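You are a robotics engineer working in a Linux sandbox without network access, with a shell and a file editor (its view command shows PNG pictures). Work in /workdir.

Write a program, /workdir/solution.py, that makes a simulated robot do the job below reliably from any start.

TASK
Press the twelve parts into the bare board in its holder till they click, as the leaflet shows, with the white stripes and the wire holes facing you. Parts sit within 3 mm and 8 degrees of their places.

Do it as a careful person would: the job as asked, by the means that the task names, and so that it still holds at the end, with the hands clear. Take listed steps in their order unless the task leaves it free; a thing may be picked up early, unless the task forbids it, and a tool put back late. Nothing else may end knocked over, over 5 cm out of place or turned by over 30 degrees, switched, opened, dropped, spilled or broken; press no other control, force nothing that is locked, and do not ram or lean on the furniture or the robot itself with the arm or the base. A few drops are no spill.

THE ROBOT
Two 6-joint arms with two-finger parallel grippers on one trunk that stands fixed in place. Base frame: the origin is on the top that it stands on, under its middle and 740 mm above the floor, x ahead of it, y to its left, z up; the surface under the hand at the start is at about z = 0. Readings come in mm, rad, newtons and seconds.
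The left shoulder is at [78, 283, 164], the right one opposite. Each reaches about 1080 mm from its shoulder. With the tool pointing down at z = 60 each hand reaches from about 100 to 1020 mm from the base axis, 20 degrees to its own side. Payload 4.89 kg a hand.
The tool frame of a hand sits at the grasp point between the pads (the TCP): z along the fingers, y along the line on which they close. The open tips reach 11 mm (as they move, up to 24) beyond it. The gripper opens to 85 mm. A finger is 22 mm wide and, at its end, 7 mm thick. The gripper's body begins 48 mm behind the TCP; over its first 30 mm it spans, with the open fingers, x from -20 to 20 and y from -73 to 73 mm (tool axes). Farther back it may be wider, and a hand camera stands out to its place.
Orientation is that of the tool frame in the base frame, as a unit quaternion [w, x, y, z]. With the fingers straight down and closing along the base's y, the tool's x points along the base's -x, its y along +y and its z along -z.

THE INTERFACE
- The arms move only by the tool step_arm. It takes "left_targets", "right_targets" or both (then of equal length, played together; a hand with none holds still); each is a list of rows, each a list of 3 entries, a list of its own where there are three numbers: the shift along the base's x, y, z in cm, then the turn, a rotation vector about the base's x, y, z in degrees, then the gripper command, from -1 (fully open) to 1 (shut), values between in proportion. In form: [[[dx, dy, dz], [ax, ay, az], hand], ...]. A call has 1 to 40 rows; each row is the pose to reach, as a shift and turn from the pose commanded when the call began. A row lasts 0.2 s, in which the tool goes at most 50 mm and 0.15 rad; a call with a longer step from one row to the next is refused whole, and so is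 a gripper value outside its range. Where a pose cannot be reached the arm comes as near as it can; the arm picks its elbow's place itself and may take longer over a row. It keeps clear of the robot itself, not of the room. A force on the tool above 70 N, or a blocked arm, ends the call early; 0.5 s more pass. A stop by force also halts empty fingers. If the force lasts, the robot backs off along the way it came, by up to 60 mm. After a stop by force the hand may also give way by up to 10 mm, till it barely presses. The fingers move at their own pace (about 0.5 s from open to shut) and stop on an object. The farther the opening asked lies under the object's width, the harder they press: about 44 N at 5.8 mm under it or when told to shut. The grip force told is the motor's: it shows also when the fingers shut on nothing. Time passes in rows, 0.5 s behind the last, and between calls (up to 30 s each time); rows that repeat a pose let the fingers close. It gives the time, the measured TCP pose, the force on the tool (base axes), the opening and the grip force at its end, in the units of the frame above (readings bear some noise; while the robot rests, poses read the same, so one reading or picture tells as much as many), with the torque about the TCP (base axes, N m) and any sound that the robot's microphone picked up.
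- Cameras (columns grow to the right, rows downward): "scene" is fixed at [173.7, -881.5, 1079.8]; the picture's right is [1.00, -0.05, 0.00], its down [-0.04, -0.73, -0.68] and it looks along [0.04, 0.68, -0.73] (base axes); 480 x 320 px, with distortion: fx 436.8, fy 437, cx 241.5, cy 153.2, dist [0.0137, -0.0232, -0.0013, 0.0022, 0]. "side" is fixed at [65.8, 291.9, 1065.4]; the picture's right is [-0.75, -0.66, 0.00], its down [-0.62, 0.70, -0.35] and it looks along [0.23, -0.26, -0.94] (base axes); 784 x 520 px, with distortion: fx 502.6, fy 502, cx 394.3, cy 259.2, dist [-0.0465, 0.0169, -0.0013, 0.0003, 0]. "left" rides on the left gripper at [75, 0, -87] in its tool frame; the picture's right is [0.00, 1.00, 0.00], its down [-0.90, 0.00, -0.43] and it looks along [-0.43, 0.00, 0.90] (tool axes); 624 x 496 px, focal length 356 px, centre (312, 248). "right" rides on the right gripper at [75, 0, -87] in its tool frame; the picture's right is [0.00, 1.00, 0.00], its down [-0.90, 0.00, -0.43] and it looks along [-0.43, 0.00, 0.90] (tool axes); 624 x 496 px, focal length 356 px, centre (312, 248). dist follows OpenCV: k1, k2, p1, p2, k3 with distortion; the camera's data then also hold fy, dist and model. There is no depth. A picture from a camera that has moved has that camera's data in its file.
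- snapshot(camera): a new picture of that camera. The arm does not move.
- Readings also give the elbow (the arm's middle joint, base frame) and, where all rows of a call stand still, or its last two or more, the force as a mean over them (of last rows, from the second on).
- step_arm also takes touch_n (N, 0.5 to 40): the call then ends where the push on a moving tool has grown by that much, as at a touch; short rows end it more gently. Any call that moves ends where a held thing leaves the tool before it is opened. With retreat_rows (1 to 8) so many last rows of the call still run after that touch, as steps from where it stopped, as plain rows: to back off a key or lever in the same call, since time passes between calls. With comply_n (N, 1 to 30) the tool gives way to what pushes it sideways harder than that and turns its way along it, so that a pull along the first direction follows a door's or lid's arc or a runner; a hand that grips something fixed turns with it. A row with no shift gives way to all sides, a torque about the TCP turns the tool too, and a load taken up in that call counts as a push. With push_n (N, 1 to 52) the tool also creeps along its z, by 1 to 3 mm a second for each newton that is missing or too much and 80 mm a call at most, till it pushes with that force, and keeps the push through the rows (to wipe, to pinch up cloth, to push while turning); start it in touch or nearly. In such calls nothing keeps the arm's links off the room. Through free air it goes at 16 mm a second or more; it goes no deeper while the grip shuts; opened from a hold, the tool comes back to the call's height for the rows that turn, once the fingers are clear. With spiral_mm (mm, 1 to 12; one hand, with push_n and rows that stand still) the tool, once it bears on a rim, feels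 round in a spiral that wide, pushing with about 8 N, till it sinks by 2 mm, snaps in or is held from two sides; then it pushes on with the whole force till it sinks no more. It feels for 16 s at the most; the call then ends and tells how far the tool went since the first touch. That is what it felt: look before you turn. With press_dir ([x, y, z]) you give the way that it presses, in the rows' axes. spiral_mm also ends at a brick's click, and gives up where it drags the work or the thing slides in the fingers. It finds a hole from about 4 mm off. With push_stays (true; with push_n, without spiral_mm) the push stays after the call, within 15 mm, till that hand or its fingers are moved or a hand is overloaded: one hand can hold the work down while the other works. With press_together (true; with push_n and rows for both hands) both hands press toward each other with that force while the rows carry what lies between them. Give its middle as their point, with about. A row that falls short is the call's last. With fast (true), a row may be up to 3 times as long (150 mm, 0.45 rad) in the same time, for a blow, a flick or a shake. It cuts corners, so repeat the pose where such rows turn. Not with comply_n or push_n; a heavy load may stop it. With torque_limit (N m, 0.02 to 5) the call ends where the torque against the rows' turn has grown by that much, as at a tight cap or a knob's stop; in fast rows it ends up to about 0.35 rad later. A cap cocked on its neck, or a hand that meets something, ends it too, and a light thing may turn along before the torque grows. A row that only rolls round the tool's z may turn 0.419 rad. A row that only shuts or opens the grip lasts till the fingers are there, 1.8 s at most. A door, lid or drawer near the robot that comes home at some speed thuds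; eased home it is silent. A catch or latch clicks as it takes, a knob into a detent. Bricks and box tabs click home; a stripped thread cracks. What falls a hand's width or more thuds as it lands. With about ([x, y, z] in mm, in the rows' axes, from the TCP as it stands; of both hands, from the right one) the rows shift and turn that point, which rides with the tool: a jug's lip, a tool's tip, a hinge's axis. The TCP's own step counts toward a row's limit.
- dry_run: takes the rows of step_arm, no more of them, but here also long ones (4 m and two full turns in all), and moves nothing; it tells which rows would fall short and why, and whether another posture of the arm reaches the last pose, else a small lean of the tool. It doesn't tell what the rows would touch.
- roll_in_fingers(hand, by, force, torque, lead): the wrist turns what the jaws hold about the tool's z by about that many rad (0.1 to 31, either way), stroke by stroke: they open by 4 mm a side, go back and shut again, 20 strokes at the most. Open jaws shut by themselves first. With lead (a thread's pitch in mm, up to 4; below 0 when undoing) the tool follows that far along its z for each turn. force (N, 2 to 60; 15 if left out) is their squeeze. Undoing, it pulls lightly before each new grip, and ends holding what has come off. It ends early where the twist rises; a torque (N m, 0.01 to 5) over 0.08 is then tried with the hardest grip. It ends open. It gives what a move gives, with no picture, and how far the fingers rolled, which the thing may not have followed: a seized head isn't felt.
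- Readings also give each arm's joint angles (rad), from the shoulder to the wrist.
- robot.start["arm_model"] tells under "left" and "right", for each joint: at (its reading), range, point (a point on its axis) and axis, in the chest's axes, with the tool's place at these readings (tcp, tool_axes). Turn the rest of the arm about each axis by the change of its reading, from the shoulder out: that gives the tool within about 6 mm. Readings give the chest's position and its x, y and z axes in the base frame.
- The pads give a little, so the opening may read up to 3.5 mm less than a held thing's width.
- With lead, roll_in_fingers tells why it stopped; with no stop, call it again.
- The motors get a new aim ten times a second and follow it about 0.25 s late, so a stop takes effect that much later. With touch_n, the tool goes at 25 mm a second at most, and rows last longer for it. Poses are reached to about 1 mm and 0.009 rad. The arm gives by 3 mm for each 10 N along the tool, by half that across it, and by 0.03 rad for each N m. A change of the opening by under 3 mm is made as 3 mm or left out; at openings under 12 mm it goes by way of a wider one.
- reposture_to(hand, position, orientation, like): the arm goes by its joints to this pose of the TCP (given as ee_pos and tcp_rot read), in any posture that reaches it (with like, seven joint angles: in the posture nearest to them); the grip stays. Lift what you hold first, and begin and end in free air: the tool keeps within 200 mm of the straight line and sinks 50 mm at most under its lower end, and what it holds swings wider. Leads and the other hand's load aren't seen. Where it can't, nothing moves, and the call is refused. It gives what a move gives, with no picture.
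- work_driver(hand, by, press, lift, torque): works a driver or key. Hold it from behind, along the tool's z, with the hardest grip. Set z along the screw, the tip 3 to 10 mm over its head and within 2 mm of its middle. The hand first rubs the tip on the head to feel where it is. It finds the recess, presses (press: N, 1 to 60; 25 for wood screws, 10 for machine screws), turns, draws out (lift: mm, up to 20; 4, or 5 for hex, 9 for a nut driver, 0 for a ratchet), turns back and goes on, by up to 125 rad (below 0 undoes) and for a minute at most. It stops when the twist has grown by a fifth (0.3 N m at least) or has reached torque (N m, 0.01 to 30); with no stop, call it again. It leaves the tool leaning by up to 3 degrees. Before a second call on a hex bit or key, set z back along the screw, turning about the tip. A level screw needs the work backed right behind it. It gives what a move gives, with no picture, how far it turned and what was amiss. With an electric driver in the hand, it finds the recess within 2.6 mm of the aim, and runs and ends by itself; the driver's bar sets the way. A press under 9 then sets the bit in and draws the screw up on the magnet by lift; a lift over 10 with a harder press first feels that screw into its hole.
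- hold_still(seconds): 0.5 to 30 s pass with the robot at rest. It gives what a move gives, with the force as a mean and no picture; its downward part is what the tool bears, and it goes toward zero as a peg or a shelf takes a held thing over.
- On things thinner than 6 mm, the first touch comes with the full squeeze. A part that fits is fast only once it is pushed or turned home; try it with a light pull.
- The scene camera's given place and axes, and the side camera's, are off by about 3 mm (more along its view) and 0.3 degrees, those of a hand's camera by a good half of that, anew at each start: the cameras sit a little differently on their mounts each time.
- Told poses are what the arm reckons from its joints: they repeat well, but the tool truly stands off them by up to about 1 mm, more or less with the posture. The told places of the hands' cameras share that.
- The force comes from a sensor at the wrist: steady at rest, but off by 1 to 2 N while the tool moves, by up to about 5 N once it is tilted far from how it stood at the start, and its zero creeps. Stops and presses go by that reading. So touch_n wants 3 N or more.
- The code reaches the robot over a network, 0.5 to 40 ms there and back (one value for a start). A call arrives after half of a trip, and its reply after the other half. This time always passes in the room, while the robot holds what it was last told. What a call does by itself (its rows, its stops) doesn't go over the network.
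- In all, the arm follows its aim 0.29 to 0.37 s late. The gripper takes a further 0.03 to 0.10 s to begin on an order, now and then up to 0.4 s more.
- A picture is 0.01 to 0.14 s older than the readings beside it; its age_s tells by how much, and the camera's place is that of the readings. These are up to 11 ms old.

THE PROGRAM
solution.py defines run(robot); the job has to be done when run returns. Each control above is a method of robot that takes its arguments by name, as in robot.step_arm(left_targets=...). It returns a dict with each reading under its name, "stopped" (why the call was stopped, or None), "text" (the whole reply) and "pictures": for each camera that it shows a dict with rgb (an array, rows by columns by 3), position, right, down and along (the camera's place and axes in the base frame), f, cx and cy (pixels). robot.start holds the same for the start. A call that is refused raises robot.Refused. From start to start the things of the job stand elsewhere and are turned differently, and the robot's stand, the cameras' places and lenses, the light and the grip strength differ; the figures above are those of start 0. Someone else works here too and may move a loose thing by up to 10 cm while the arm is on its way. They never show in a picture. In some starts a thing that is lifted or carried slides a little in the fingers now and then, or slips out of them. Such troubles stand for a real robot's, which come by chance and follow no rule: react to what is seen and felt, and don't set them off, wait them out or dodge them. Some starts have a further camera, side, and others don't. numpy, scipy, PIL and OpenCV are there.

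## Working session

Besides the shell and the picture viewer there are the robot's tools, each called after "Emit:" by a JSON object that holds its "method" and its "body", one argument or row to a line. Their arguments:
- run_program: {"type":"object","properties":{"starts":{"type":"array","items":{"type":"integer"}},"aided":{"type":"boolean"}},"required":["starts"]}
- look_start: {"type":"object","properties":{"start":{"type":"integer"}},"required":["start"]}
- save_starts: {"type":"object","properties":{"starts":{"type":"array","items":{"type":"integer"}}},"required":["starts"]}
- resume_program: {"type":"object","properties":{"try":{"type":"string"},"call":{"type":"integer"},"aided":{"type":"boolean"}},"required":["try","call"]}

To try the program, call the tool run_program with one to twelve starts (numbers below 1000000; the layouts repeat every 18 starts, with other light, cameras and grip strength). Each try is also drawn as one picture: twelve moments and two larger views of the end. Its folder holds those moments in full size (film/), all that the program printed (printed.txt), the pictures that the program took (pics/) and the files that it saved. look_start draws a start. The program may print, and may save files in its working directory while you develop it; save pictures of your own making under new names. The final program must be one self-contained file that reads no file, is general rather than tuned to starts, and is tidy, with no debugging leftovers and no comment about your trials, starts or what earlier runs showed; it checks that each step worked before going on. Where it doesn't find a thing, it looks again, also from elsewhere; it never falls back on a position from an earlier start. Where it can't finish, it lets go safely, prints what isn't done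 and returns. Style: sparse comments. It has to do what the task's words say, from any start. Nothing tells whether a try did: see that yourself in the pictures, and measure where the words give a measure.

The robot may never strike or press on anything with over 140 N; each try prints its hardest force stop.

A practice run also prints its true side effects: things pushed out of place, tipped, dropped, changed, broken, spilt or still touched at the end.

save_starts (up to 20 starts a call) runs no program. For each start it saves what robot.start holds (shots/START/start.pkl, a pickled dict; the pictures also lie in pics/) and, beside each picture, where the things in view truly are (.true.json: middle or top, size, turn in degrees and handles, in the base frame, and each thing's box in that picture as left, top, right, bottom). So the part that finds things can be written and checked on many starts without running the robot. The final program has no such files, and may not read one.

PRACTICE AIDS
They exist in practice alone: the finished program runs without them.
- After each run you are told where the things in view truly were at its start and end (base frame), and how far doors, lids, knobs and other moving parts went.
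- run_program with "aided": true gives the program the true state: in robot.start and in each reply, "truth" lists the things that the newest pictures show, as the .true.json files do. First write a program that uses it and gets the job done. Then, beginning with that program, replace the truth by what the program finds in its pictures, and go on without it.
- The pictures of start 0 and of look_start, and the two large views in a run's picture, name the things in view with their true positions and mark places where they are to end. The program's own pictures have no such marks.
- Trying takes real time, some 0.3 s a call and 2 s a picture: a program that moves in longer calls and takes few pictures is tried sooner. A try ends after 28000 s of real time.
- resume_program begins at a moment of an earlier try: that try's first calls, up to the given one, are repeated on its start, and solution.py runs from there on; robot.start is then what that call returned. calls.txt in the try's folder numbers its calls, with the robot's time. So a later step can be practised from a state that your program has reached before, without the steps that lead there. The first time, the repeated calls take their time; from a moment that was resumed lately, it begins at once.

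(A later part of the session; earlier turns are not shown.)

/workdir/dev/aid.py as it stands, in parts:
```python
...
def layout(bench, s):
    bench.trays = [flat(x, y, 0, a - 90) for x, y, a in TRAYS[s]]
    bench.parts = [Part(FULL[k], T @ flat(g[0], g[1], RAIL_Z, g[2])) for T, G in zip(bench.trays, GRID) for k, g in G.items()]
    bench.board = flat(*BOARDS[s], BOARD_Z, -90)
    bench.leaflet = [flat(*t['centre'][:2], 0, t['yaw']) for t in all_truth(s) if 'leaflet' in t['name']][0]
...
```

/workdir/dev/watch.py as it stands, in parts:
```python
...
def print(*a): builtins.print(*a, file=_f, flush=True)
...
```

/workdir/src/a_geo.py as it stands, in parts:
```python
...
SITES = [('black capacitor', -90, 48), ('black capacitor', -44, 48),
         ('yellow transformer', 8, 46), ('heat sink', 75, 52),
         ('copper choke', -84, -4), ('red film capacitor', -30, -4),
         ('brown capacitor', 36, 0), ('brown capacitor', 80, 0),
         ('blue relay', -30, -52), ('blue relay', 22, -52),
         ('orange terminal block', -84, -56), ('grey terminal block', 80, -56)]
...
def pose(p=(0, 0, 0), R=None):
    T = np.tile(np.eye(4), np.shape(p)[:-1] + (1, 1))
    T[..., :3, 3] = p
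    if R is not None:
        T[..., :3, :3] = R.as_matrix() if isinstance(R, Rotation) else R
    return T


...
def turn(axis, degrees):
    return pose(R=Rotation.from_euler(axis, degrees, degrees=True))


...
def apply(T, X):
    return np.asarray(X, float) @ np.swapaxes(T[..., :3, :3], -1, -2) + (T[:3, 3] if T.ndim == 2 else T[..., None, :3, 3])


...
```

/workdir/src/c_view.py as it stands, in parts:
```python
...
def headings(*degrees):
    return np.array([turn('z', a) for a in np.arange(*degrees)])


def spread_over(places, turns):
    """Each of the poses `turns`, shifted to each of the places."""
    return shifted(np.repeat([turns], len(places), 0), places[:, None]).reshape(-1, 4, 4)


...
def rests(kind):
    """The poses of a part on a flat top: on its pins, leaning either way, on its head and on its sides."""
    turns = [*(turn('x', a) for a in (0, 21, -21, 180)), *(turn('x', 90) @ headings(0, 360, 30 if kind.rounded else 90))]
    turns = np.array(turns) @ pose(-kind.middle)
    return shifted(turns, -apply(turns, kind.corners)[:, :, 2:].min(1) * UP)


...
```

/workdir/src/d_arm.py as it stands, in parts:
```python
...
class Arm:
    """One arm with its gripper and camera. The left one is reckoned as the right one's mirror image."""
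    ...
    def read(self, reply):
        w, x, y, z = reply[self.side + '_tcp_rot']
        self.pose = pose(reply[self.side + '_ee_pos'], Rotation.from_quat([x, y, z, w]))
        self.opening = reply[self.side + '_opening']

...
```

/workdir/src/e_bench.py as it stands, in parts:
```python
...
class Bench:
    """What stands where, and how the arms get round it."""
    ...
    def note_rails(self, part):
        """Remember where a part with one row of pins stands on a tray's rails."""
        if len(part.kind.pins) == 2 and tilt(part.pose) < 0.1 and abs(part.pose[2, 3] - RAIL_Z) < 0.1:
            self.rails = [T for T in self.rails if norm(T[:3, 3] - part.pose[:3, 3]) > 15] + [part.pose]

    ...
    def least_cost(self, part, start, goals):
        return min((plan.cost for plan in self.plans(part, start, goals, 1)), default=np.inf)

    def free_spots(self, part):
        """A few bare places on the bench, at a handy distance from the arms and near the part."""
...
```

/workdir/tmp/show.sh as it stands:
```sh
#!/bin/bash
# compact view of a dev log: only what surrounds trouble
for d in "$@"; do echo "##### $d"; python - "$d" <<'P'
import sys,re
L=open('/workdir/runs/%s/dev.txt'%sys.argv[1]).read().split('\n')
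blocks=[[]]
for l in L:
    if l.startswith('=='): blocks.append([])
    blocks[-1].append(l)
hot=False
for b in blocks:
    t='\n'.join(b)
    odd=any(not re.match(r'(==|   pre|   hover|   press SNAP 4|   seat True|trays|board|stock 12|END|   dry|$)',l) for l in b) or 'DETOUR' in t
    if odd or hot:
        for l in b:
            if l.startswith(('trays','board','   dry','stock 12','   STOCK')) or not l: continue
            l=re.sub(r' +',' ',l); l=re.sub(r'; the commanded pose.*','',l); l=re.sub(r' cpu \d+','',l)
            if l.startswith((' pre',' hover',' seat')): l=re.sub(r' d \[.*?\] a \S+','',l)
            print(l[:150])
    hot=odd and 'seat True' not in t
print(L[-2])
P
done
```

Emit:
{"method": "run_program", "body": {
  "starts": [72,75,79,86],
  "aided": true
}}

```text
start 72: the program ran to its end; ended at 1696 s after 859 calls; force stops 0; side effects: none; picture: runs/024_start72/film.png
truly, at the start (base frame, mm): black capacitor middle [261.0, 409.0, 31.0], turned -83.0 degrees; black capacitor middle [346.0, -366.0, 31.0], turned 171.0 degrees; yellow transformer middle [277.0, 274.0, 27.0], turned 7.0 degrees; heat sink middle [368.0, -232.0, 28.0], turned -99.0 degrees; copper choke middle [202.0, 265.0, 26.0], turned -83.0 degrees; red film capacitor middle [293.0, -220.0, 19.0], turned -9.0 degrees; brown capacitor middle [194.0, 332.0, 23.0], turned 7.0 degrees; brown capacitor middle [357.0, -299.0, 23.0], turned -99.0 degrees; blue relay middle [269.0, 342.0, 21.0], turned -83.0 degrees; blue relay middle [271.0, -354.0, 21.0], turned -99.0 degrees; orange terminal block middle [185.0, 400.0, 20.0], turned -83.0 degrees; grey terminal block middle [282.0, -287.0, 20.0], turned -99.0 degrees; leaflet middle [563.0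, 30.0, 133.0], turned -99.0 degrees; right parts tray middle [319.0, -293.0, 6.0], turned -99.0 degrees
truly, at the end (base frame, mm): black capacitor middle [358.0, 64.0, 50.0], turned -90.0 degrees; black capacitor middle [358.0, 110.0, 50.0], turned -90.0 degrees; yellow transformer middle [356.0, 12.0, 46.0], turned -90.0 degrees; heat sink middle [362.0, -55.0, 47.0], turned 90.0 degrees; copper choke middle [306.0, 104.0, 45.0], turned -90.0 degrees; red film capacitor middle [306.0, 50.0, 38.0], turned -90.0 degrees; brown capacitor middle [310.0, -60.0, 42.0], turned -89.0 degrees; brown capacitor middle [310.0, -16.0, 42.0], turned -90.0 degrees; blue relay middle [258.0, 50.0, 40.0], turned -90.0 degrees; blue relay middle [258.0, -2.0, 40.0], turned -90.0 degrees; orange terminal block middle [254.0, 104.0, 39.0], turned -90.0 degrees; grey terminal block middle [254.0, -60.0, 39.0], turned -90.0 degrees; right parts tray middle [319.0, -293.0, 6.0], turned -99.0 degrees; left parts tray middle [231.0, 337.0, 6.0], turned -83.0 degrees

start 75: the program ran to its end; ended at 1790 s after 879 calls; force stops 0; side effects: none; picture: runs/024_start75/film.png
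truly, at the start (base frame, mm): black capacitor middle [320.0, 428.0, 31.0], turned -73.0 degrees; black capacitor middle [333.0, -336.0, 31.0], turned -155.0 degrees; yellow transformer middle [359.0, 298.0, 27.0], turned 17.0 degrees; heat sink middle [275.0, -213.0, 28.0], turned -65.0 degrees; copper choke middle [286.0, 276.0, 26.0], turned -73.0 degrees; red film capacitor middle [207.0, -245.0, 19.0], turned 25.0 degrees; brown capacitor middle [266.0, 341.0, 23.0], turned 17.0 degrees; brown capacitor middle [304.0, -274.0, 23.0], turned -65.0 degrees; blue relay middle [339.0, 363.0, 21.0], turned -73.0 degrees; blue relay middle [264.0, -368.0, 21.0], turned -65.0 degrees; orange terminal block middle [247.0, 407.0, 20.0], turned -73.0 degrees; grey terminal block middle [235.0, -307.0, 20.0], turned -65.0 degrees; leaflet middle [554.0, 8.0, 133.0], turned -83.0 degrees; left parts tray middle [303.0, 352.0, 6.0], turned -73.0 degrees; right parts tray middle [270.0, -291.0, 6.0], turned -65.0 degrees
truly, at the end (base frame, mm): black capacitor middle [358.0, 64.0, 50.0], turned -90.0 degrees; black capacitor middle [358.0, 110.0, 50.0], turned -90.0 degrees; yellow transformer middle [356.0, 12.0, 46.0], turned -90.0 degrees; heat sink middle [362.0, -55.0, 47.0], turned 91.0 degrees; copper choke middle [306.0, 104.0, 45.0], turned -90.0 degrees; red film capacitor middle [306.0, 50.0, 38.0], turned -90.0 degrees; brown capacitor middle [310.0, -60.0, 42.0], turned -89.0 degrees; brown capacitor middle [310.0, -16.0, 42.0], turned -90.0 degrees; blue relay middle [258.0, 50.0, 40.0], turned -90.0 degrees; blue relay middle [258.0, -2.0, 40.0], turned -90.0 degrees; orange terminal block middle [254.0, 104.0, 39.0], turned -90.0 degrees; grey terminal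 block middle [254.0, -60.0, 39.0], turned -90.0 degrees; left parts tray middle [303.0, 352.0, 6.0], turned -73.0 degrees; right parts tray middle [270.0, -291.0, 6.0], turned -65.0 degrees

start 79: the program ran to its end; ended at 1612 s after 826 calls; force stops 0; side effects: none; picture: runs/024_start79/film.png
truly, at the start (base frame, mm): black capacitor middle [359.0, 483.0, 31.0], turned -85.0 degrees; black capacitor middle [287.0, -247.0, 31.0], turned -150.0 degrees; yellow transformer middle [370.0, 348.0, 27.0], turned 5.0 degrees; heat sink middle [219.0, -129.0, 28.0], turned -60.0 degrees; copper choke middle [294.0, 342.0, 26.0], turned -85.0 degrees; red film capacitor middle [153.0, -167.0, 19.0], turned 30.0 degrees; brown capacitor middle [288.0, 409.0, 23.0], turned 5.0 degrees; brown capacitor middle [253.0, -188.0, 23.0], turned -60.0 degrees; blue relay middle [364.0, 415.0, 21.0], turned -85.0 degrees; blue relay middle [221.0, -285.0, 21.0], turned -60.0 degrees; orange terminal block middle [283.0, 477.0, 20.0], turned -85.0 degrees; grey terminal block middle [187.0, -226.0, 20.0], turned -60.0 degrees; left parts tray middle [326.0, 412.0, 6.0], turned -85.0 degrees; leaflet middle [555.0, 84.0, 133.0], turned -95.0 degrees; right parts tray middle [220.0, -207.0, 6.0], turned -60.0 degrees
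truly, at the end (base frame, mm): black capacitor middle [358.0, 210.0, 50.0], turned -90.0 degrees; black capacitor middle [358.0, 164.0, 50.0], turned -90.0 degrees; yellow transformer middle [356.0, 112.0, 46.0], turned 90.0 degrees; heat sink middle [362.0, 45.0, 47.0], turned -90.0 degrees; copper choke middle [306.0, 204.0, 45.0], turned -90.0 degrees; red film capacitor middle [306.0, 150.0, 38.0], turned 90.0 degrees; brown capacitor middle [310.0, 40.0, 42.0], turned -89.0 degrees; brown capacitor middle [310.0, 84.0, 42.0], turned -91.0 degrees; blue relay middle [258.0, 150.0, 40.0], turned -90.0 degrees; blue relay middle [258.0, 98.0, 40.0], turned -90.0 degrees; orange terminal block middle [254.0, 204.0, 39.0], turned -90.0 degrees; grey terminal block middle [254.0, 40.0, 39.0], turned -90.0 degrees; left parts tray middle [326.0, 412.0, 6.0], turned -85.0 degrees; right parts tray middle [220.0, -207.0, 6.0], turned -60.0 degrees

start 86: the program ran to its end; ended at 1535 s after 772 calls; force stops 0; side effects: none; picture: runs/024_start86/film.png
truly, at the start (base frame, mm): black capacitor middle [395.0, 529.0, 31.0], turned -89.0 degrees; black capacitor middle [283.0, -263.0, 31.0], turned 157.0 degrees; yellow transformer middle [397.0, 393.0, 27.0], turned 1.0 degrees; heat sink middle [335.0, -137.0, 28.0], turned -113.0 degrees; copper choke middle [321.0, 392.0, 26.0], turned -89.0 degrees; red film capacitor middle [265.0, -108.0, 19.0], turned -23.0 degrees; brown capacitor middle [320.0, 460.0, 23.0], turned 1.0 degrees; brown capacitor middle [309.0, -200.0, 23.0], turned -113.0 degrees; blue relay middle [396.0, 461.0, 21.0], turned -89.0 degrees; blue relay middle [213.0, -233.0, 21.0], turned -113.0 degrees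; orange terminal block middle [319.0, 528.0, 20.0], turned -89.0 degrees; grey terminal block middle [239.0, -171.0, 20.0], turned -113.0 degrees; leaflet middle [582.0, 244.0, 133.0], turned -84.0 degrees; left parts tray middle [358.0, 460.0, 6.0], turned -89.0 degrees
truly, at the end (base frame, mm): black capacitor middle [358.0, 210.0, 50.0], turned -90.0 degrees; black capacitor middle [358.0, 164.0, 50.0], turned -90.0 degrees; yellow transformer middle [379.0, 678.0, 21.0], turned -135.0 degrees; heat sink middle [335.0, -137.0, 28.0], turned -113.0 degrees; copper choke middle [321.0, 392.0, 26.0], turned -89.0 degrees; red film capacitor middle [265.0, -108.0, 19.0], turned -23.0 degrees; brown capacitor middle [320.0, 460.0, 23.0], turned 1.0 degrees; brown capacitor middle [309.0, -200.0, 23.0], turned -113.0 degrees; blue relay middle [396.0, 461.0, 21.0], turned -89.0 degrees; blue relay middle [213.0, -233.0, 21.0], turned -113.0 degrees; orange terminal block middle [319.0, 528.0, 20.0], turned -89.0 degrees; grey terminal block middle [239.0, -171.0, 20.0], turned -113.0 degrees; left parts tray middle [358.0, 460.0, 6.0], turned -89.0 degrees; leaflet middle [582.0, 244.0, 133.0], turned -84.0 degrees; right parts tray middle [274.0, -185.0, 6.0], turned -113.0 degrees
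```

```bash
cd /workdir; tmp/show.sh 024_start86; for s in 72 75 79; do echo "#### $s"; grep -E "^==.*DETOUR|INJECT|exam|^the |^there|Stopped" runs/024_start$s/dev.txt | sed 's/  */ /g; s/ cpu.*//' | cut -c1-120; done
```

```text
##### 024_start86
== yellow transformer left w 34+11 lean 0>0 cost 1.6 call 121 t 234
 pre s 0.66 err [-0.9 0.7 0.1] yaw 0.2 tilt -0.0 open 34.0
 INJECT drop at [408. 256.6 137.9]
dropped
 hunt yellow transformer [[407.0, 257.0, 113.0]]
 tile 0.48 [466. 263. 21.] 0.47 [466. 263. 21.]
 exam True 0.51 v7 [466 247 21] yaw 162 tilt 90 err [-0.9 0.7 0.4] yaw 83.7 tilt -0.1 call 209
== yellow transformer left w 40+6 lean 10>10 cost 21.4 DETOUR [391 690 21] yaw -0 tilt 90 call 211 t 405
 pre s 0.56 err [-2. 0.8 1.3] yaw 50.4 tilt -0.1 open 40.0
 hover s 0.57 err [ 1. -1.3 1.4] yaw -68.8 tilt -0.1
 !! 225 448 ["stopped in row 7 (left hand): the force on the tool changed by as much as was asked
 set_down 6
 exam True 0.54 v7 [392 688 21] yaw -78 tilt 90 err [-0.8 0.5 0.3] yaw -57.6 tilt -0.3 call 254
== yellow transformer left w 34+11 lean 1>0 cost 0.6 DETOUR [391 690 21] yaw -0 tilt 90 call 256 t 502
 pre s 0.69 err [-1.5 -0.2 1.7] yaw -8.8 tilt -0.7 open 34.0
 hover s 0.68 err [-1.4 -0.6 0.8] yaw 52.7 tilt -0.4
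 !! 268 534 ["stopped in row 8 (left hand): the force on the tool changed by as much as was asked
 set_down 6
 exam True 0.53 v7 [390 689 21] yaw -86 tilt 91 err [-0.7 0.7 0.3] yaw -49.2 tilt -0.6 call 297
== yellow transformer left w 34+11 lean 1>0 cost 0.7 DETOUR [391 690 21] yaw -0 tilt 90 call 299 t 586
 pre s 0.67 err [-1.1 -0.1 1.5] yaw -9.0 tilt -1.3 open 34.0
 hover s 0.66 err [-1.7 -0.4 0.8] yaw 77.4 tilt -1.0
 !! 311 617 ["stopped in row 7 (left hand): the force on the tool changed by as much as was asked
 set_down 6
 exam True 0.54 v7 [390 689 21] yaw -93 tilt 91 err [-0.7 0. 0.4] yaw -42.4 tilt -0.5 call 340
== yellow transformer left w 34+11 lean 1>0 cost 0.6 DETOUR [391 690 21] yaw -0 tilt 90 call 342 t 669
 pre s 0.68 err [-1.3 -0.8 1.7] yaw -1.7 tilt -0.7 open 34.0
 hover s 0.66 err [-1. -0.1 1.1] yaw -32.3 tilt -0.9
 !! 354 701 ["stopped in row 7 (left hand): the force on the tool changed by as much as was asked
 set_down 6
 exam True 0.54 v7 [390 689 21] yaw -100 tilt 91 err [0. 0.3 0.3] yaw -35.4 tilt -0.6 call 383
== yellow transformer left w 34+11 lean 1>0 cost 0.5 DETOUR [391 690 21] yaw -0 tilt 90 call 385 t 753
 pre s 0.68 err [-1. -0.4 1.6] yaw -8.1 tilt -0.8 open 34.0
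 hover s 0.65 err [-1.2 -0.9 1.1] yaw 89.1 tilt -0.4
 !! 397 786 ["stopped in row 7 (left hand): the force on the tool changed by as much as was asked
 set_down 6
 exam True 0.54 v7 [391 689 21] yaw -92 tilt 91 err [-0.3 0.2 0.4] yaw -42.5 tilt -0.6 call 426
== yellow transformer left w 34+11 lean 1>0 cost 0.6 DETOUR [391 690 21] yaw -0 tilt 90 call 428 t 838
 pre s 0.69 err [-1.1 -0.7 1.8] yaw -13.2 tilt -0.6 open 34.0
 hover s 0.66 err [-1. -0.5 0.6] yaw 0.6 tilt -0.2
 !! 440 869 ["stopped in row 7 (left hand): the force on the tool changed by as much as was asked
 set_down 6
 exam True 0.54 v7 [390 689 21] yaw -86 tilt 90 err [-0.7 -0.2 0.3] yaw -49.5 tilt -0.4 call 469
== yellow transformer left w 34+11 lean 1>0 cost 0.6 DETOUR [391 690 21] yaw -0 tilt 90 call 471 t 921
 pre s 0.67 err [-1.6 -1.1 1.7] yaw -14.4 tilt -0.8 open 34.0
 hover s 0.66 err [-1.6 -1. 1.3] yaw 60.0 tilt -1.1
 !! 483 953 ["stopped in row 8 (left hand): the force on the tool changed by as much as was asked
 set_down 6
 exam True 0.52 v7 [390 688 21] yaw 89 tilt 90 err [-0.6 0.7 0.2] yaw -43.7 tilt -0.4 call 512
== yellow transformer left w 34+11 lean 1>0 cost 0.5 DETOUR [391 690 21] yaw 180 tilt 90 call 514 t 1005
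 pre s 0.68 err [-1.6 -0.2 1.7] yaw -4.8 tilt -0.7 open 34.0
 hover s 0.66 err [-1.1 -0.9 0.9] yaw -2.9 tilt -1.2
 !! 526 1038 ["stopped in row 8 (left hand): the force on the tool changed by as much as was asked
 set_down 6
 exam True 0.53 v7 [390 689 21] yaw -91 tilt 91 err [-0.7 -0.1 0.3] yaw -44.4 tilt -0.6 call 555
== yellow transformer left w 34+11 lean 1>0 cost 0.7 DETOUR [391 690 21] yaw -0 tilt 90 call 557 t 1090
 pre s 0.68 err [-1.5 -1. 1.5] yaw -9.5 tilt -0.6 open 34.0
 hover s 0.66 err [-0.8 -0.5 1.5] yaw 56.9 tilt -0.8
 !! 569 1124 ["stopped in row 7 (left hand): the force on the tool changed by as much as was asked
 set_down 6
 exam True 0.55 v7 [390 690 21] yaw -102 tilt 91 err [-0.8 0.5 0.4] yaw -32.5 tilt -0.6 call 598
== yellow transformer left w 34+11 lean 1>0 cost 0.5 DETOUR [391 690 21] yaw -0 tilt 90 call 600 t 1176
 pre s 0.69 err [-1.7 -0.3 2. ] yaw -14.0 tilt -0.4 open 34.0
 hover s 0.66 err [-1.7 -0.9 1.3] yaw 87.0 tilt -0.1
 !! 612 1212 ["stopped in row 7 (left hand): the force on the tool changed by as much as was asked
 set_down 6
 exam True 0.54 v7 [389 690 21] yaw -78 tilt 90 err [-0.2 0.7 0.3] yaw -56.7 tilt -0.3 call 641
== yellow transformer left w 34+11 lean 1>0 cost 0.6 DETOUR [391 690 21] yaw -0 tilt 90 call 643 t 1264
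 pre s 0.68 err [-0.9 -0.2 1.9] yaw -6.2 tilt -0.3 open 34.0
 hover s 0.66 err [-1.3 -1. 1.6] yaw 4.7 tilt -0.2
 !! 655 1299 ["stopped in row 8 (left hand): the force on the tool changed by as much as was asked
 set_down 6
 exam True 0.53 v7 [390 689 21] yaw -89 tilt 91 err [-0.1 0.2 0.3] yaw -46.0 tilt -0.6 call 684
== yellow transformer left w 34+11 lean 1>0 cost 0.6 DETOUR [391 690 21] yaw -0 tilt 90 call 686 t 1351
 pre s 0.69 err [-1. -0.4 1.7] yaw -5.3 tilt -0.8 open 34.0
 hover s 0.66 err [-0.9 -0.7 1.7] yaw -0.7 tilt -0.9
 !! 698 1386 ["stopped in row 7 (left hand): the force on the tool changed by as much as was asked
 set_down 6
 exam True 0.55 v7 [391 689 21] yaw -93 tilt 90 err [-0.3 0.4 0.3] yaw -41.8 tilt -0.4 call 727
== yellow transformer left w 34+11 lean 1>0 cost 0.5 DETOUR [391 690 21] yaw -0 tilt 90 call 729 t 1438
 pre s 0.69 err [-1.2 -0.6 1.6] yaw -9.0 tilt -0.4 open 34.0
 hover s 0.67 err [-1.8 -1.1 1.2] yaw -35.1 tilt 0.1
 !! 741 1468 ["stopped in row 8 (left hand): the force on the tool changed by as much as was asked
 set_down 6
 exam True 0.55 v7 [390 689 21] yaw -109 tilt 91 err [-0.1 -0.2 0.3] yaw -25.9 tilt -0.5 call 770
Stopped: the yellow transformer cannot be fitted. Not fitted: yellow transformer, heat sink, copper choke, red film capacitor, brown capacitor, brown 
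END 1535.3.571501394
END 1535.3 cpu 264.571501394
#### 72
 INJECT drop at [333.2 199.3 139.2]
 exam True 0.55 v7 [333 200 4] yaw 145 tilt 0 err [ 0.4 -1. 0.4] yaw -0.3 tilt 0.0 call 215
 INJECT drop at [ 367.2 -232.9 113.7]
 exam True 0.47 v7 [337 -198 16] yaw -105 tilt 89 err [ 0.4 0.1 -0.4] yaw 0.4 tilt -0.1 call 327
== heat sink right w 42+6 lean 6>0 cost 14.0 DETOUR [477 -379 10] yaw -90 tilt 90 call 329 t 632
 exam True 0.49 v7 [477 -379 10] yaw 90 tilt 90 err [ 0.4 0.2 -0.1] yaw 0.0 tilt 0.0 call 366
== heat sink left w 42+11 lean 30>60 cost 37.5 DETOUR [261 410 11] yaw 97 tilt 0 call 370 t 733
 exam True 0.51 v7 [260 410 11] yaw -83 tilt 0 err [-0.2 -0.7 0.7] yaw -0.4 tilt 0.0 call 417
 INJECT drop at [305.3 101.6 112.4]
 exam True 0.43 v7 [306 104 31] yaw -89 tilt 0 err [ 0. -0.5 1. ] yaw 0.5 tilt 0.0 call 529
 INJECT drop at [ 284.3 -133.8 101.2]
 exam True 0.57 v7 [260 -150 20] yaw -152 tilt 179 err [ 0.4 -0.1 0.8] yaw 0.1 tilt 1.4 call 641
== red film capacitor right w 13+11 lean 40>50 cost 43.0 DETOUR [460 -388 14] yaw 45 tilt 90 call 643 t 1263
 exam True 0.63 v7 [460 -390 13] yaw 87 tilt 89 err [0.4 0.3 0.7] yaw 2.9 tilt 0.6 call 680
== red film capacitor right w 13+11 lean 39>50 cost 24.1 DETOUR [346 -367 11] yaw 171 tilt 0 call 682 t 1342
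 exam True 0.72 v7 [346 -367 11] yaw -9 tilt 0 err [ 0.8 -0.4 -0.5] yaw -0.1 tilt 0.0 call 721
#### 75
 INJECT drop at [355.7 12.4 115.4]
 exam True 0.52 v7 [364 11 34] yaw -47 tilt 0 err [ 0.9 -0.7 0.5] yaw -0.2 tilt 0.0 call 211
 INJECT drop at [ 313.7 -166.7 105. ]
 exam True 0.48 v7 [322 -163 10] yaw -74 tilt 90 err [0.3 0.2 0.5] yaw 0.2 tilt -0.1 call 322
== heat sink right w 42+11 lean 20>20 cost 11.2 DETOUR [448 -328 10] yaw -135 tilt 90 call 324 t 645
the heat sink is not in the grip
 exam True 0.48 v7 [375 -198 10] yaw -76 tilt 90 err [ 0.2 1.2 -0.3] yaw 0.2 tilt -0.1 call 412
== heat sink right w 42+11 lean 30>60 cost 32.0 DETOUR [333 -337 11] yaw 25 tilt 0 call 414 t 836
 exam True 0.50 v7 [333 -337 11] yaw -155 tilt 0 err [ 0.5 0.5 -0. ] yaw -0.0 tilt -0.0 call 451
 INJECT drop at [230.5 -25.9 81. ]
 exam True 0.69 v7 [235 -23 36] yaw 91 tilt 88 err [ 0.7 -0.6 0.9] yaw -0.1 tilt 2.1 call 579
== red film capacitor right w 27+11 lean 38>50 cost 44.3 DETOUR [333 -337 11] yaw 25 tilt 0 call 583 t 1194
 exam True 0.75 v7 [332 -335 11] yaw 25 tilt 0 err [ 0.1 0.4 -0.4] yaw 0.0 tilt 0.0 call 620
 INJECT drop at [267.1 -90.4 100.4]
 exam True 0.59 v7 [246 -92 37] yaw -89 tilt 90 err [1.1 0.1 0.3] yaw 0.8 tilt -0.3 call 819
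== grey terminal block right w 34+11 lean 40>50 cost 39.8 DETOUR [276 -214 11] yaw -65 tilt 0 call 823 t 1679
 exam True 0.59 v7 [276 -213 12] yaw -66 tilt 0 err [-0.1 0.4 -0.3] yaw 0.7 tilt 0.0 call 860
#### 79
 INJECT drop at [370.2 348. 112.2]
 exam True 0.44 v7 [446 354 36] yaw -176 tilt 180 err [-0.2 -0.2 0.2] yaw 0.4 tilt 0.2 call 213
== yellow transformer left w 42+11 lean 50>40 cost 19.7 DETOUR [489 389 17] yaw 135 tilt 90 call 215 t 409
 exam True 0.50 v7 [488 388 17] yaw -45 tilt 90 err [-0.2 -1.1 0.1] yaw -0.5 tilt 0.1 call 252
== yellow transformer left w 42+11 lean 40>50 cost 19.3 DETOUR [420 601 4] yaw 0 tilt 0 call 254 t 483
 exam True 0.58 v7 [420 601 4] yaw -180 tilt 0 err [ 0.1 -0.2 0.2] yaw -0.4 tilt -0.0 call 297
 INJECT drop at [ 219. -129.4 100.3]
 exam True 0.50 v7 [220 -129 11] yaw -60 tilt 0 err [-0.8 -0.3 0.1] yaw -0.1 tilt -0.0 call 397
 INJECT drop at [294.8 337.8 112.3]
 exam True 0.50 v7 [296 342 11] yaw -87 tilt 0 err [-1.2 0.2 -0.3] yaw -0.4 tilt 0.0 call 499
 INJECT drop at [ 192.6 -115.6 100.6]
 exam True 0.74 v7 [183 -125 13] yaw -59 tilt 90 err [-1.3 -0.4 0.6] yaw -0.0 tilt -0.4 call 610
== red film capacitor right w 25+6 lean 4>10 cost 63.0 DETOUR [348 -119 7] yaw -90 tilt 90 call 612 t 1186
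 exam True 0.70 v7 [348 -120 6] yaw 91 tilt 89 err [0.2 0.1 0.9] yaw -0.6 tilt 0.9 call 653
== red film capacitor right w 27+11 lean 39>50 cost 47.0 DETOUR [219 -129 11] yaw 120 tilt 0 call 655 t 1274
 exam True 0.69 v7 [219 -128 11] yaw 120 tilt 0 err [-0.4 -0.4 -0.6] yaw 0.0 tilt 0.0 call 696
```

```bash
cd /workdir && cat src/b_parts.py | sed -n 1,181p
```

```text
# ---------------------------------------------------------------- the things

Sight = namedtuple('Sight', 'points length area paint glint')
# Ranges of brightness, saturation (both logarithmic, against the bench top) and hue.
PAINTS = {'black': (-3, -1.25, 0, 0.5, -180, 180), 'tray': (-1.5, -0.7, 0, 0.1, -180, 180),
          'grey': (-0.8, 2, 0, 0.12, -180, 180), 'white': (-0.3, 2, 0, 0.2, -180, 180),
          'paper': (-0.5, 2, 0.19, 0.3, -90, -35), 'brown': (-1.8, -0.5, 0.22, 0.65, -30, 10), 'red': (-1.6, 0.3, 0.5, 2, -20, 10),
          'orange': (-1.3, 0.2, 0.6, 1.3, -58, -35), 'yellow': (-1.3, 0.5, 0.55, 2, -90, -72),
          'copper': (-1.4, 0.3, 0.3, 0.85, -95, -35), 'blue': (-1.6, 0.5, 0.25, 1.5, 110, 160)}


def block(x, y, z):
    """A box's corners from its three ranges; a single number stands for plus and minus itself."""
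    return lattice(*[(-a, a) if np.isscalar(a) else a for a in (x, y, z)])


def lathe(*profile, degrees=np.arange(0, 360, 12)):
    a = np.radians(degrees)
    return np.vstack([np.c_[r * np.sin(a), -r * np.cos(a), z + 0 * a] for r, z in profile])


def scatter(sizes, step):
    """Evenly spaced samples over pieces of these sizes: the piece of each, and how far into it."""
    ends = np.cumsum(sizes)
    at = np.arange(step / 2, ends[-1], step)
    piece = np.searchsorted(ends, at)
    return piece, ((ends[piece] - at) / sizes[piece])[:, None]


class Shape:
    """How a thing looks: points on the edges and faces of its convex, painted solids.

    `glints` are points of fine, light detail (print, pins), each with its normal, or zeros if it shows all round.
    """

    def __init__(self, solids, glints=None):
        self.glints = np.zeros((0, 6)) if glints is None else glints
        self.corners = corners = np.vstack([solid for _, solid in solids] + [self.glints[:, :3]])
        self.middle, self.radius = (corners.min(0) + corners.max(0)) / 2, norm(np.ptp(corners, axis=0)) / 2
        self.planes, edges, faces, paints = [], [], [], []
        for paint, solid in solids:
            hull = ConvexHull(solid)
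            triangles, normals = solid[hull.simplices], hull.equations[:, :3]
            self.planes.append(np.unique(hull.equations.round(5), axis=0).astype(np.float32))
            for k in range(3):
                other = normals[hull.neighbors[:, k]]
                real = (hull.neighbors[:, k] > np.arange(len(other))) & ((normals * other).sum(1) < 0.9999)
                edges.append(np.stack([triangles[:, k - 1], triangles[:, k - 2], normals, other], 1)[real])
            if paint:
                faces.append(np.concatenate([triangles, normals[:, None]], 1))
                paints += [list(PAINTS).index(paint)] * len(normals)
        edges, faces, step = np.vstack(edges), np.vstack(faces), self.radius / 30
        i, t = scatter(norm(edges[:, 1] - edges[:, 0], axis=1), step)
        a, b, left, right = edges[i].transpose(1, 0, 2)
        self.edges = a + t * (b - a), unit(b - a), left, right
        i, t = scatter(norm(np.cross(faces[:, 1] - faces[:, 0], faces[:, 2] - faces[:, 0]), axis=1) / 2, 8 * step ** 2)
        a, b, c, normals = faces[i].transpose(1, 0, 2)
        across = np.arange(len(i))[:, None] * 0.618 % 1
        self.faces = a + np.sqrt(t) * (b - a + across * (c - b)), normals, np.array(paints)[i]

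    def unhidden(self, X, eye):
        X, free = X.astype(np.float32), np.ones(len(X), bool)
        for planes in self.planes:
            near = planes[:, :3] @ X.T + planes[:, 3:] + 0.02
            far = (planes[:, :3] @ eye + planes[:, 3]).astype(np.float32)[:, None]
            cut = near / (near - far + 1e-9)
            free &= np.where(near > 0, np.where(far > 0, 2, cut), 0).max(0) > np.where(far > 0, cut, 1).min(0)
        return free

    def sight(self, eye, most=400):
        """The points that an eye at this place sees, each with its share of the whole."""
        X, along, left, right = self.edges
        ray = unit(eye - X)
        facing = ((ray * left).sum(1) > 0.02).astype(int) + ((ray * right).sum(1) > 0.02)
        sharp = (left * right).sum(1) < 0.5
        e = np.flatnonzero((facing == 1) | (sharp & (facing == 2)))
        e = e[self.unhidden(X[e], eye)]
        e = e[::len(e) // most + 1]
        length = norm(np.cross(ray[e], along[e]), axis=1)
        Y, normals, paint = self.faces
        area = (unit(eye - Y) * normals).sum(1)
        f = np.flatnonzero(area > 0.05)
        f = f[self.unhidden(Y[f], eye)]
        f, share = (f[::len(f) // most + 1], 1) if len(f) else ([area.argmax()], 0)
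        Z, normals = self.glints[:, :3], self.glints[:, 3:]
        glint = ((unit(eye - Z) * normals).sum(1) + ~normals.any(1)) * self.unhidden(Z, eye)
        g = glint > 0.15
        points = np.vstack([X[e], X[e] + along[e], Y[f], Z[g]])
        return Sight(*map(np.float32, (np.c_[points, np.ones(len(points))].T, length / length.sum(),
                                       share * area[f] / area[f].sum(), paint[f], glint[g] / len(Z))))

    @cache
    def rough_sight(self, direction):
        return self.sight(self.middle + 10 * self.radius * unit(np.array(direction, float)), 70)


class Kind(Shape):
    """A sort of part.

    `grips` gives, for a grip along x and along y: width, half length, bottom and top. `front` holds pairs of a light
    and a dark point, with their normals, that tell the part's front. `lines` holds closer pairs, for round parts.
    `plain` is the least score at which the part counts as plainly seen.
    """

    def __init__(self, size, pins, solids, grips=None, front=None, lines=None, label=(), plain=0.39):
        self.size, self.front, self.lines, self.rounded = np.array(size, float), front, lines, lines is not None
        self.plain, (w, d, h) = plain, size
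        self.grips = grips or [(w, d / 2, 0, h), (d, w / 2, 0, h)]
        self.pins = np.unique(lattice([-pins[0], pins[0]], [-pins[1], pins[1]], [0]) + 0.0, axis=0)
        if label:
            shanks = np.vstack([self.pins - [0, 0, z] for z in np.linspace(1.5, PIN, 12 // len(self.pins))])
            super().__init__(solids, np.vstack([np.c_[shanks, 0 * shanks], *label]))
        else:
            super().__init__(solids + [(None, block(0.6, 0.6, (-PIN, 0.5)) + pin) for pin in self.pins])


def capacitor(r, h, pin, paint):
    shoulder = (r, h - 0.11 * r), (0.915 * r, h)
    stripe = lathe((r - 1, 1.4), (r + 0.1, 1.4), *np.add(shoulder, 0.1), (0.72 * r, h + 0.1), degrees=span(26, 13))
    solids = [(paint, lathe((r - 0.6, 0), (r, 0.6), *shoulder)), ('white', stripe),
              ('grey', lathe((0.735 * r, h - 1), (0.735 * r, h + 0.15))),
              (None, block(r / 2, 0.45, (h, h + 0.2))), (None, block(0.45, r / 2, (h, h + 0.25)))]

    def sleeve(*degrees):
        return np.c_[lathe((r, 0.2 * h), (r, 0.5 * h), (r, 0.8 * h), (0.81 * r, h), (0.89 * r, h), degrees=degrees),
                     lathe((1, 0), (1, 0), (1, 0), (0, 1), (0, 1), degrees=degrees)]

    def cross(aside):
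        arm = lattice(np.linspace(0.25, 0.5, 3) * r, [-aside, aside], [h])
        return np.c_[np.vstack([apply(turn('z', a), arm) for a in range(0, 360, 90)]), np.tile(UP, (24, 1))]

    def text(z, half):
        degrees = 97 + span(half, 8)
        return np.c_[lathe((r + 0.1, z * h), degrees=degrees), lathe((1, 0), degrees=degrees)]

    return Kind((2 * r, 2 * r, h), (pin, 0), solids, [(2 * r, 2, 1, h - 1)] * 2,
                np.vstack([sleeve(-14, -4, 4, 14), sleeve(-38, -44, 44, 38)]),
                np.vstack([sleeve(-23, 23), cross(0.9), sleeve(-29, 29), cross(0)]), [text(0.65, 24), text(0.445, 40)], 0.42)


def transformer():
    coil = np.vstack([block(13, 14, (8.7, 30.3)), block(10, 17, (8.7, 30.3))])
    solids = [('black', block(20.2, 17, (0, 3.8))), ('black', block(21, 8.5, (3, 36))), ('yellow', coil),
              ('yellow', block(21.2, 6.25, (3.8, 36.2))), ('black', block(14, 17.1, (30, 30.7)))]
    return Kind((42, 34, 36), (15, 12), solids, [(42, 8.5, 0, 36), (34, 11, 8, 31)], plain=0.36)


def heat_sink():
    fins = [(None, block(0.9, 10, (0, 37.8)) + [x, 0, 0]) for x in (-20.4, -15, -9.7, 9.7, 15, 20.4)]
    return Kind((42, 20, 38), (15, 0), fins + [('grey', block(20.4, 1.5, (0, 37.7))), ('black', block(7, 5.5, (6, 25.6)))])


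def choke():
    axle = pose((0, 0, 19)) @ turn('x', 90)
    ring = lathe((13.6, -7.5), (15.6, -5.9), (15.6, 5.9), (13.6, 7.5))
    solids = [('white', block(15.8, 10.3, (0, 2.3))), ('copper', apply(axle, ring)), (None, apply(axle, lathe((6.3, -7.6), (6.3, 7.6))))]
    return Kind((32, 20, 35), (12, 6), solids, [(31, 7.5, 15, 24), (15, 12, 8, 32)], plain=0.35)


def casing(w, d, h, pins, paint, text):
    label = lattice(np.linspace(-text, text, 7), [-1, 1], [h + 0.1], [0], [0], [1])
    return Kind((w, d, h), pins, [(paint, block(w / 2, d / 2, (0, h)))], label=[label], plain=0.5)


def terminal(poles, paint):
    w, solids = 6.7 * poles, []
    for x in span(w / 2, 6.7):
        solids += [('black', block(2, (-7.2, -6), (9.4, 16)) + [x, 0, 0]), (None, lathe((2.2, 21), (2.2, 21.9)) + [x, 0, 0])]
    front = [lattice(span(w / 2, 6.7), [-7.1], heights, [0], [-1], [0]) for heights in ((4.5, 6), (12, 13.5))]
    return Kind((w, 14, 22), (3.3 * (poles - 1), 0), solids + [(paint, block(w / 2, 7.1, (0, 21.8)))], front=np.vstack(front), plain=0.5)


KINDS = {'black capacitor': capacitor(13.5, 45, 5, 'black'), 'brown capacitor': capacitor(9.1, 27.7, 4, 'brown'),
         'yellow transformer': transformer(), 'heat sink': heat_sink(), 'copper choke': choke(),
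         'red film capacitor': casing(27, 13.2, 20.8, (11, 0), 'red', 6), 'blue relay': casing(29, 16.1, 24, (11, 5), 'blue', 9),
         'orange terminal block': terminal(3, 'orange'), 'grey terminal block': terminal(5, 'grey')}
HOLES = np.vstack([KINDS[name].pins + [x, y, 0] for name, x, y in SITES])
TRAY = Shape([('tray', np.vstack([block(105, 69, (0, 8)), block(99, 75, (0, 8))]))])
LEAFLET = Shape([('paper', np.vstack([block(210, 96, (0, 0.5)), block(210, (38, 39), (264, 265))]))])
```

```bash
cd /workdir && cat > tmp/p86.py <<'E'
exec(open('/workdir/dev/load.py').read())
class R: start=pickle.load(open('shots/3/start.pkl','rb'))
arms=[Arm(R,s) for s in('left','right')]
for a in arms: a.pose=a.rest
b=Bench(arms); layout(b,14)
for name,x,y in SITES[:2]:
    ps=[p for p in b.parts if p.name==name and p.state=='loose']
    p=max(ps,key=lambda p:p.pose[1,3]); b.note_rails(p); p.pose=b.board@pose((x,y,0)); p.state='seated'
name,x,y=SITES[2]
site=b.board@pose((x,y,0)); goals=[site,site@turn('z',180)]
p=[p for p in b.parts if p.name==name][0]
print(p.kind.size, len(p.kind.pins)); 
for r in rests(p.kind): print(r[2].round(1), apply(r,p.kind.middle).round(1))
for r in rests(p.kind)[4:]:
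  if abs(r[2,3]-21)<1:
    for h in (0,45,90,135):
        p.pose=spread_over(np.array([[379.,678,0]]),(turn('z',h)@r)[None])[0]
        t=time.time()
        spots=b.free_spots(p)
        stands=spread_over(spots, headings(0,180,45)@rests(p.kind)[0])
        print(h,'spots',spots[:,:2].tolist(),'onward',np.round([b.least_cost(p,T,goals) for T in stands]),'to stands',np.round([b.least_cost(p,p.pose,[T]) for T in stands]),'direct',b.least_cost(p,p.pose,goals),time.time()-t)
    break
E
python tmp/p86.py; grep -n "def rests" -A16 src/c_view.py; grep -n "def spread_over" -A8 src/*.py
```

```text
[42. 34. 36.] 4
[0.  0.  1.  4.5] [ 0.   0.  20.4]
[0.  0.4 0.9 8.7] [ 0.   0.  23.5]
[ 0.  -0.4  0.9  8.7] [ 0.   0.  23.5]
[ 0.   0.  -1.  36.2] [ 0.   0.  20.4]
[ 0.   1.   0.  17.1] [ 0.   0.  17.1]
[ 1.   0.   0.  21.2] [ 0.   0.  21.2]
[ 0.  -1.   0.  17.1] [ 0.   0.  17.1]
[-1.  -0.   0.  21.2] [ 0.   0.  21.2]
0 spots [[380.0, 680.0], [220.0, 720.0], [420.0, -240.0]] onward [3. 3. 3. 3. 4. 4. 4. 4. 2. 2. 2. 2.] to stands [18. inf inf 21. 18. inf inf inf 32. 30. 19. 28.] direct 19.260432117079215 3.9129631519317627
45 spots [[380.0, 680.0], [220.0, 720.0], [420.0, -240.0]] onward [3. 3. 3. 3. 4. 4. 4. 4. 2. 2. 2. 2.] to stands [19. inf inf inf 19. inf inf inf inf inf 19. 29.] direct 19.154828582318697 3.5229461193084717
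90 spots [[380.0, 680.0], [220.0, 720.0], [420.0, -240.0]] onward [3. 3. 3. 3. 4. 4. 4. 4. 2. 2. 2. 2.] to stands [19. 28. 29. 20. 19. 28. inf 27. 31. 27. 19. 24.] direct 19.243135197360946 4.0152587890625
135 spots [[380.0, 680.0], [220.0, 720.0], [420.0, -240.0]] onward [3. 3. 3. 3. 4. 4. 4. 4. 2. 2. 2. 2.] to stands [28. inf inf inf 28. inf inf inf inf inf 29. 39.] direct 26.648755272322397 3.754493474960327
244:def rests(kind):
245-    """The poses of a part on a flat top: on its pins, leaning either way, on its head and on its sides."""
246-    turns = [*(turn('x', a) for a in (0, 21, -21, 180)), *(turn('x', 90) @ headings(0, 360, 30 if kind.rounded else 90))]
247-    turns = np.array(turns) @ pose(-kind.middle)
248-    return shifted(turns, -apply(turns, kind.corners)[:, :, 2:].min(1) * UP)
249-
250-
251-def find_lying(kind, views, places):
252-    """Poses, likeliest first, in which a part may be resting at one of these places."""
253-    turns = rests(kind)[np.r_[:4, 4:len(rests(kind)):1 + kind.rounded]]
254-    poses = spread_over(places, (headings(0, 360, 20)[:, None] @ turns).reshape(-1, 4, 4))
255-    return [T for score, T in search(kind, views, poses, loose(3, 9), 20, 3) if score > 0.95 * kind.plain]
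256-
257-
258-def find_any_way_up(kind, views, middle):
259-    """The score and the pose of a part whose middle is known roughly."""
260-    turns = pose(np.zeros((2500, 3)), Rotation.random(2500, random_state=0)) @ pose(-kind.middle)
src/c_view.py:222:def spread_over(places, turns):
src/c_view.py-223-    """Each of the poses `turns`, shifted to each of the places."""
src/c_view.py-224-    return shifted(np.repeat([turns], len(places), 0), places[:, None]).reshape(-1, 4, 4)
src/c_view.py-225-
src/c_view.py-226-
src/c_view.py-227-def find_trays(views):
src/c_view.py-228-    places, trays = lattice(np.arange(60, 520, 9), span(720, 9), [0]), []
src/c_view.py-229-    for _ in range(2):
src/c_view.py-230-        score, T = search(TRAY, views, spread_over(places, headings(0, 180, 6)), level(7, 3), 3)[0]
```

```bash
cd /workdir && grep -n "" runs/024_start86/dev.txt | sed -n 1,50p | cut -c1-170; grep -c dry runs/024_start86/dev.txt
```

```text
1:trays ['[273 -185 0] yaw 67 tilt 0', '[359 462 0] yaw 90 tilt 0'] leaflet [584 244 0] yaw -84 tilt 0
2:board right [310.35 119.85] -90.02
3:board left [310.7  118.89] -90.20
4:stock 12 {} call 80 t 146
5:== black capacitor left w 27+11 lean 0>0 cost 1.9  call 82 t 146 cpu 2
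6:   pre s 0.61 d [-0.5  0.3 -0. ] a 0.5 err [ 0.   0.3 -0.4] yaw 0.1 tilt 0.0 open 26.8
7:   hover s 0.61 d [-0.5  0.5 -0.3] a 0.0 err [-0.4  0.4 -0.9] yaw 0.0 tilt -0.1
8:   press SNAP 4 [-0.3  0.7  0.4]
9:   seat True s 0.49 d [-0.7  0.1  0. ] a 1.6 err [-1.   1.4 -0.4] yaw 0.2 tilt 0.0
10:== black capacitor right w 27+11 lean 10>10 cost 2.4  call 103 t 196 cpu 1
11:   pre s 0.60 d [0.5 1.1 0. ] a 0.6 err [-0.2  0.1 -0.4] yaw 0.5 tilt -0.0 open 26.8
12:   hover s 0.59 d [-0.9 -0.9  0.3] a 1.0 err [-0.2  0.1 -0.6] yaw 0.1 tilt -0.2
13:   press SNAP 4 [0.9 0.7 0.5]
14:   seat True s 0.62 d [0.2 0.5 0. ] a 0.2 err [-0.3  0.2 -0.4] yaw 0.0 tilt 0.0
15:== yellow transformer left w 34+11 lean 0>0 cost 1.6  call 121 t 234 cpu 0
16:   pre s 0.66 d [0.9 0.2 0. ] a 0.2 err [-0.9  0.7  0.1] yaw 0.2 tilt -0.0 open 34.0
17:   INJECT drop at [408.  256.6 137.9]
18:dropped
19:trays ['[358 461 0] yaw 91 tilt 0', '[273 -185 0] yaw 67 tilt 0'] leaflet [584 243 0] yaw -84 tilt 0
20:   hunt yellow transformer [[407.0, 257.0, 113.0]]
21:     tile 0.48 [466. 263.  21.] 0.47 [466. 263.  21.]
22:     exam True 0.51 v7 [466 247 21] yaw 162 tilt 90 err [-0.9  0.7  0.4] yaw 83.7 tilt -0.1 call 209
23:stock 12 {} call 209 t 405
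24:   STOCK yellow transformer [466 247 21] yaw 162 tilt 90 err [-0.9  0.7  0.4] yaw 83.7 tilt -0.1
25:== yellow transformer left w 40+6 lean 10>10 cost 21.4 DETOUR [391 690 21] yaw -0 tilt 90 call 211 t 405 cpu 7
26:   pre s 0.56 d [ 1.1 -0.1 -0.8] a 0.9 err [-2.   0.8  1.3] yaw 50.4 tilt -0.1 open 40.0
27:   hover s 0.57 d [-0.6 -0.1  0.2] a 0.2 err [ 1.  -1.3  1.4] yaw -68.8 tilt -0.1
28:   !! 225 448 ["stopped in row 7 (left hand): the force on the tool changed by as much as was asked; the commanded pose now lies on the row's line, as far along as the
29:   set_down 6
30:     exam True 0.54 v7 [392 688 21] yaw -78 tilt 90 err [-0.8  0.5  0.3] yaw -57.6 tilt -0.3 call 254
31:== yellow transformer left w 34+11 lean 1>0 cost 0.6 DETOUR [391 690 21] yaw -0 tilt 90 call 256 t 502 cpu 3
32:   pre s 0.69 d [ 0.6  0.8 -1.3] a 0.7 err [-1.5 -0.2  1.7] yaw -8.8 tilt -0.7 open 34.0
33:   hover s 0.68 d [-0.2 -0.7  0.8] a 0.1 err [-1.4 -0.6  0.8] yaw 52.7 tilt -0.4
34:   !! 268 534 ["stopped in row 8 (left hand): the force on the tool changed by as much as was asked; the commanded pose now lies on the row's line, as far along as the
35:   set_down 6
36:     exam True 0.53 v7 [390 689 21] yaw -86 tilt 91 err [-0.7  0.7  0.3] yaw -49.2 tilt -0.6 call 297
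37:== yellow transformer left w 34+11 lean 1>0 cost 0.7 DETOUR [391 690 21] yaw -0 tilt 90 call 299 t 586 cpu 3
38:   pre s 0.67 d [ 0.3  0.9 -1. ] a 1.1 err [-1.1 -0.1  1.5] yaw -9.0 tilt -1.3 open 34.0
39:   hover s 0.66 d [ 0.5 -0.9  0.8] a 0.3 err [-1.7 -0.4  0.8] yaw 77.4 tilt -1.0
40:   !! 311 617 ["stopped in row 7 (left hand): the force on the tool changed by as much as was asked; the commanded pose now lies on the row's line, as far along as the
41:   set_down 6
42:     exam True 0.54 v7 [390 689 21] yaw -93 tilt 91 err [-0.7  0.   0.4] yaw -42.4 tilt -0.5 call 340
43:== yellow transformer left w 34+11 lean 1>0 cost 0.6 DETOUR [391 690 21] yaw -0 tilt 90 call 342 t 669 cpu 3
44:   pre s 0.68 d [ 0.6  0.9 -1.2] a 0.7 err [-1.3 -0.8  1.7] yaw -1.7 tilt -0.7 open 34.0
45:   hover s 0.66 d [0.1 0.5 0.1] a 0.0 err [-1.  -0.1  1.1] yaw -32.3 tilt -0.9
46:   !! 354 701 ["stopped in row 7 (left hand): the force on the tool changed by as much as was asked; the commanded pose now lies on the row's line, as far along as the
47:   set_down 6
48:     exam True 0.54 v7 [390 689 21] yaw -100 tilt 91 err [0.  0.3 0.3] yaw -35.4 tilt -0.6 call 383
49:== yellow transformer left w 34+11 lean 1>0 cost 0.5 DETOUR [391 690 21] yaw -0 tilt 90 call 385 t 753 cpu 3
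50:   pre s 0.68 d [ 0.9  0.9 -1.2] a 0.7 err [-1.  -0.4  1.6] yaw -8.1 tilt -0.8 open 34.0
0
```

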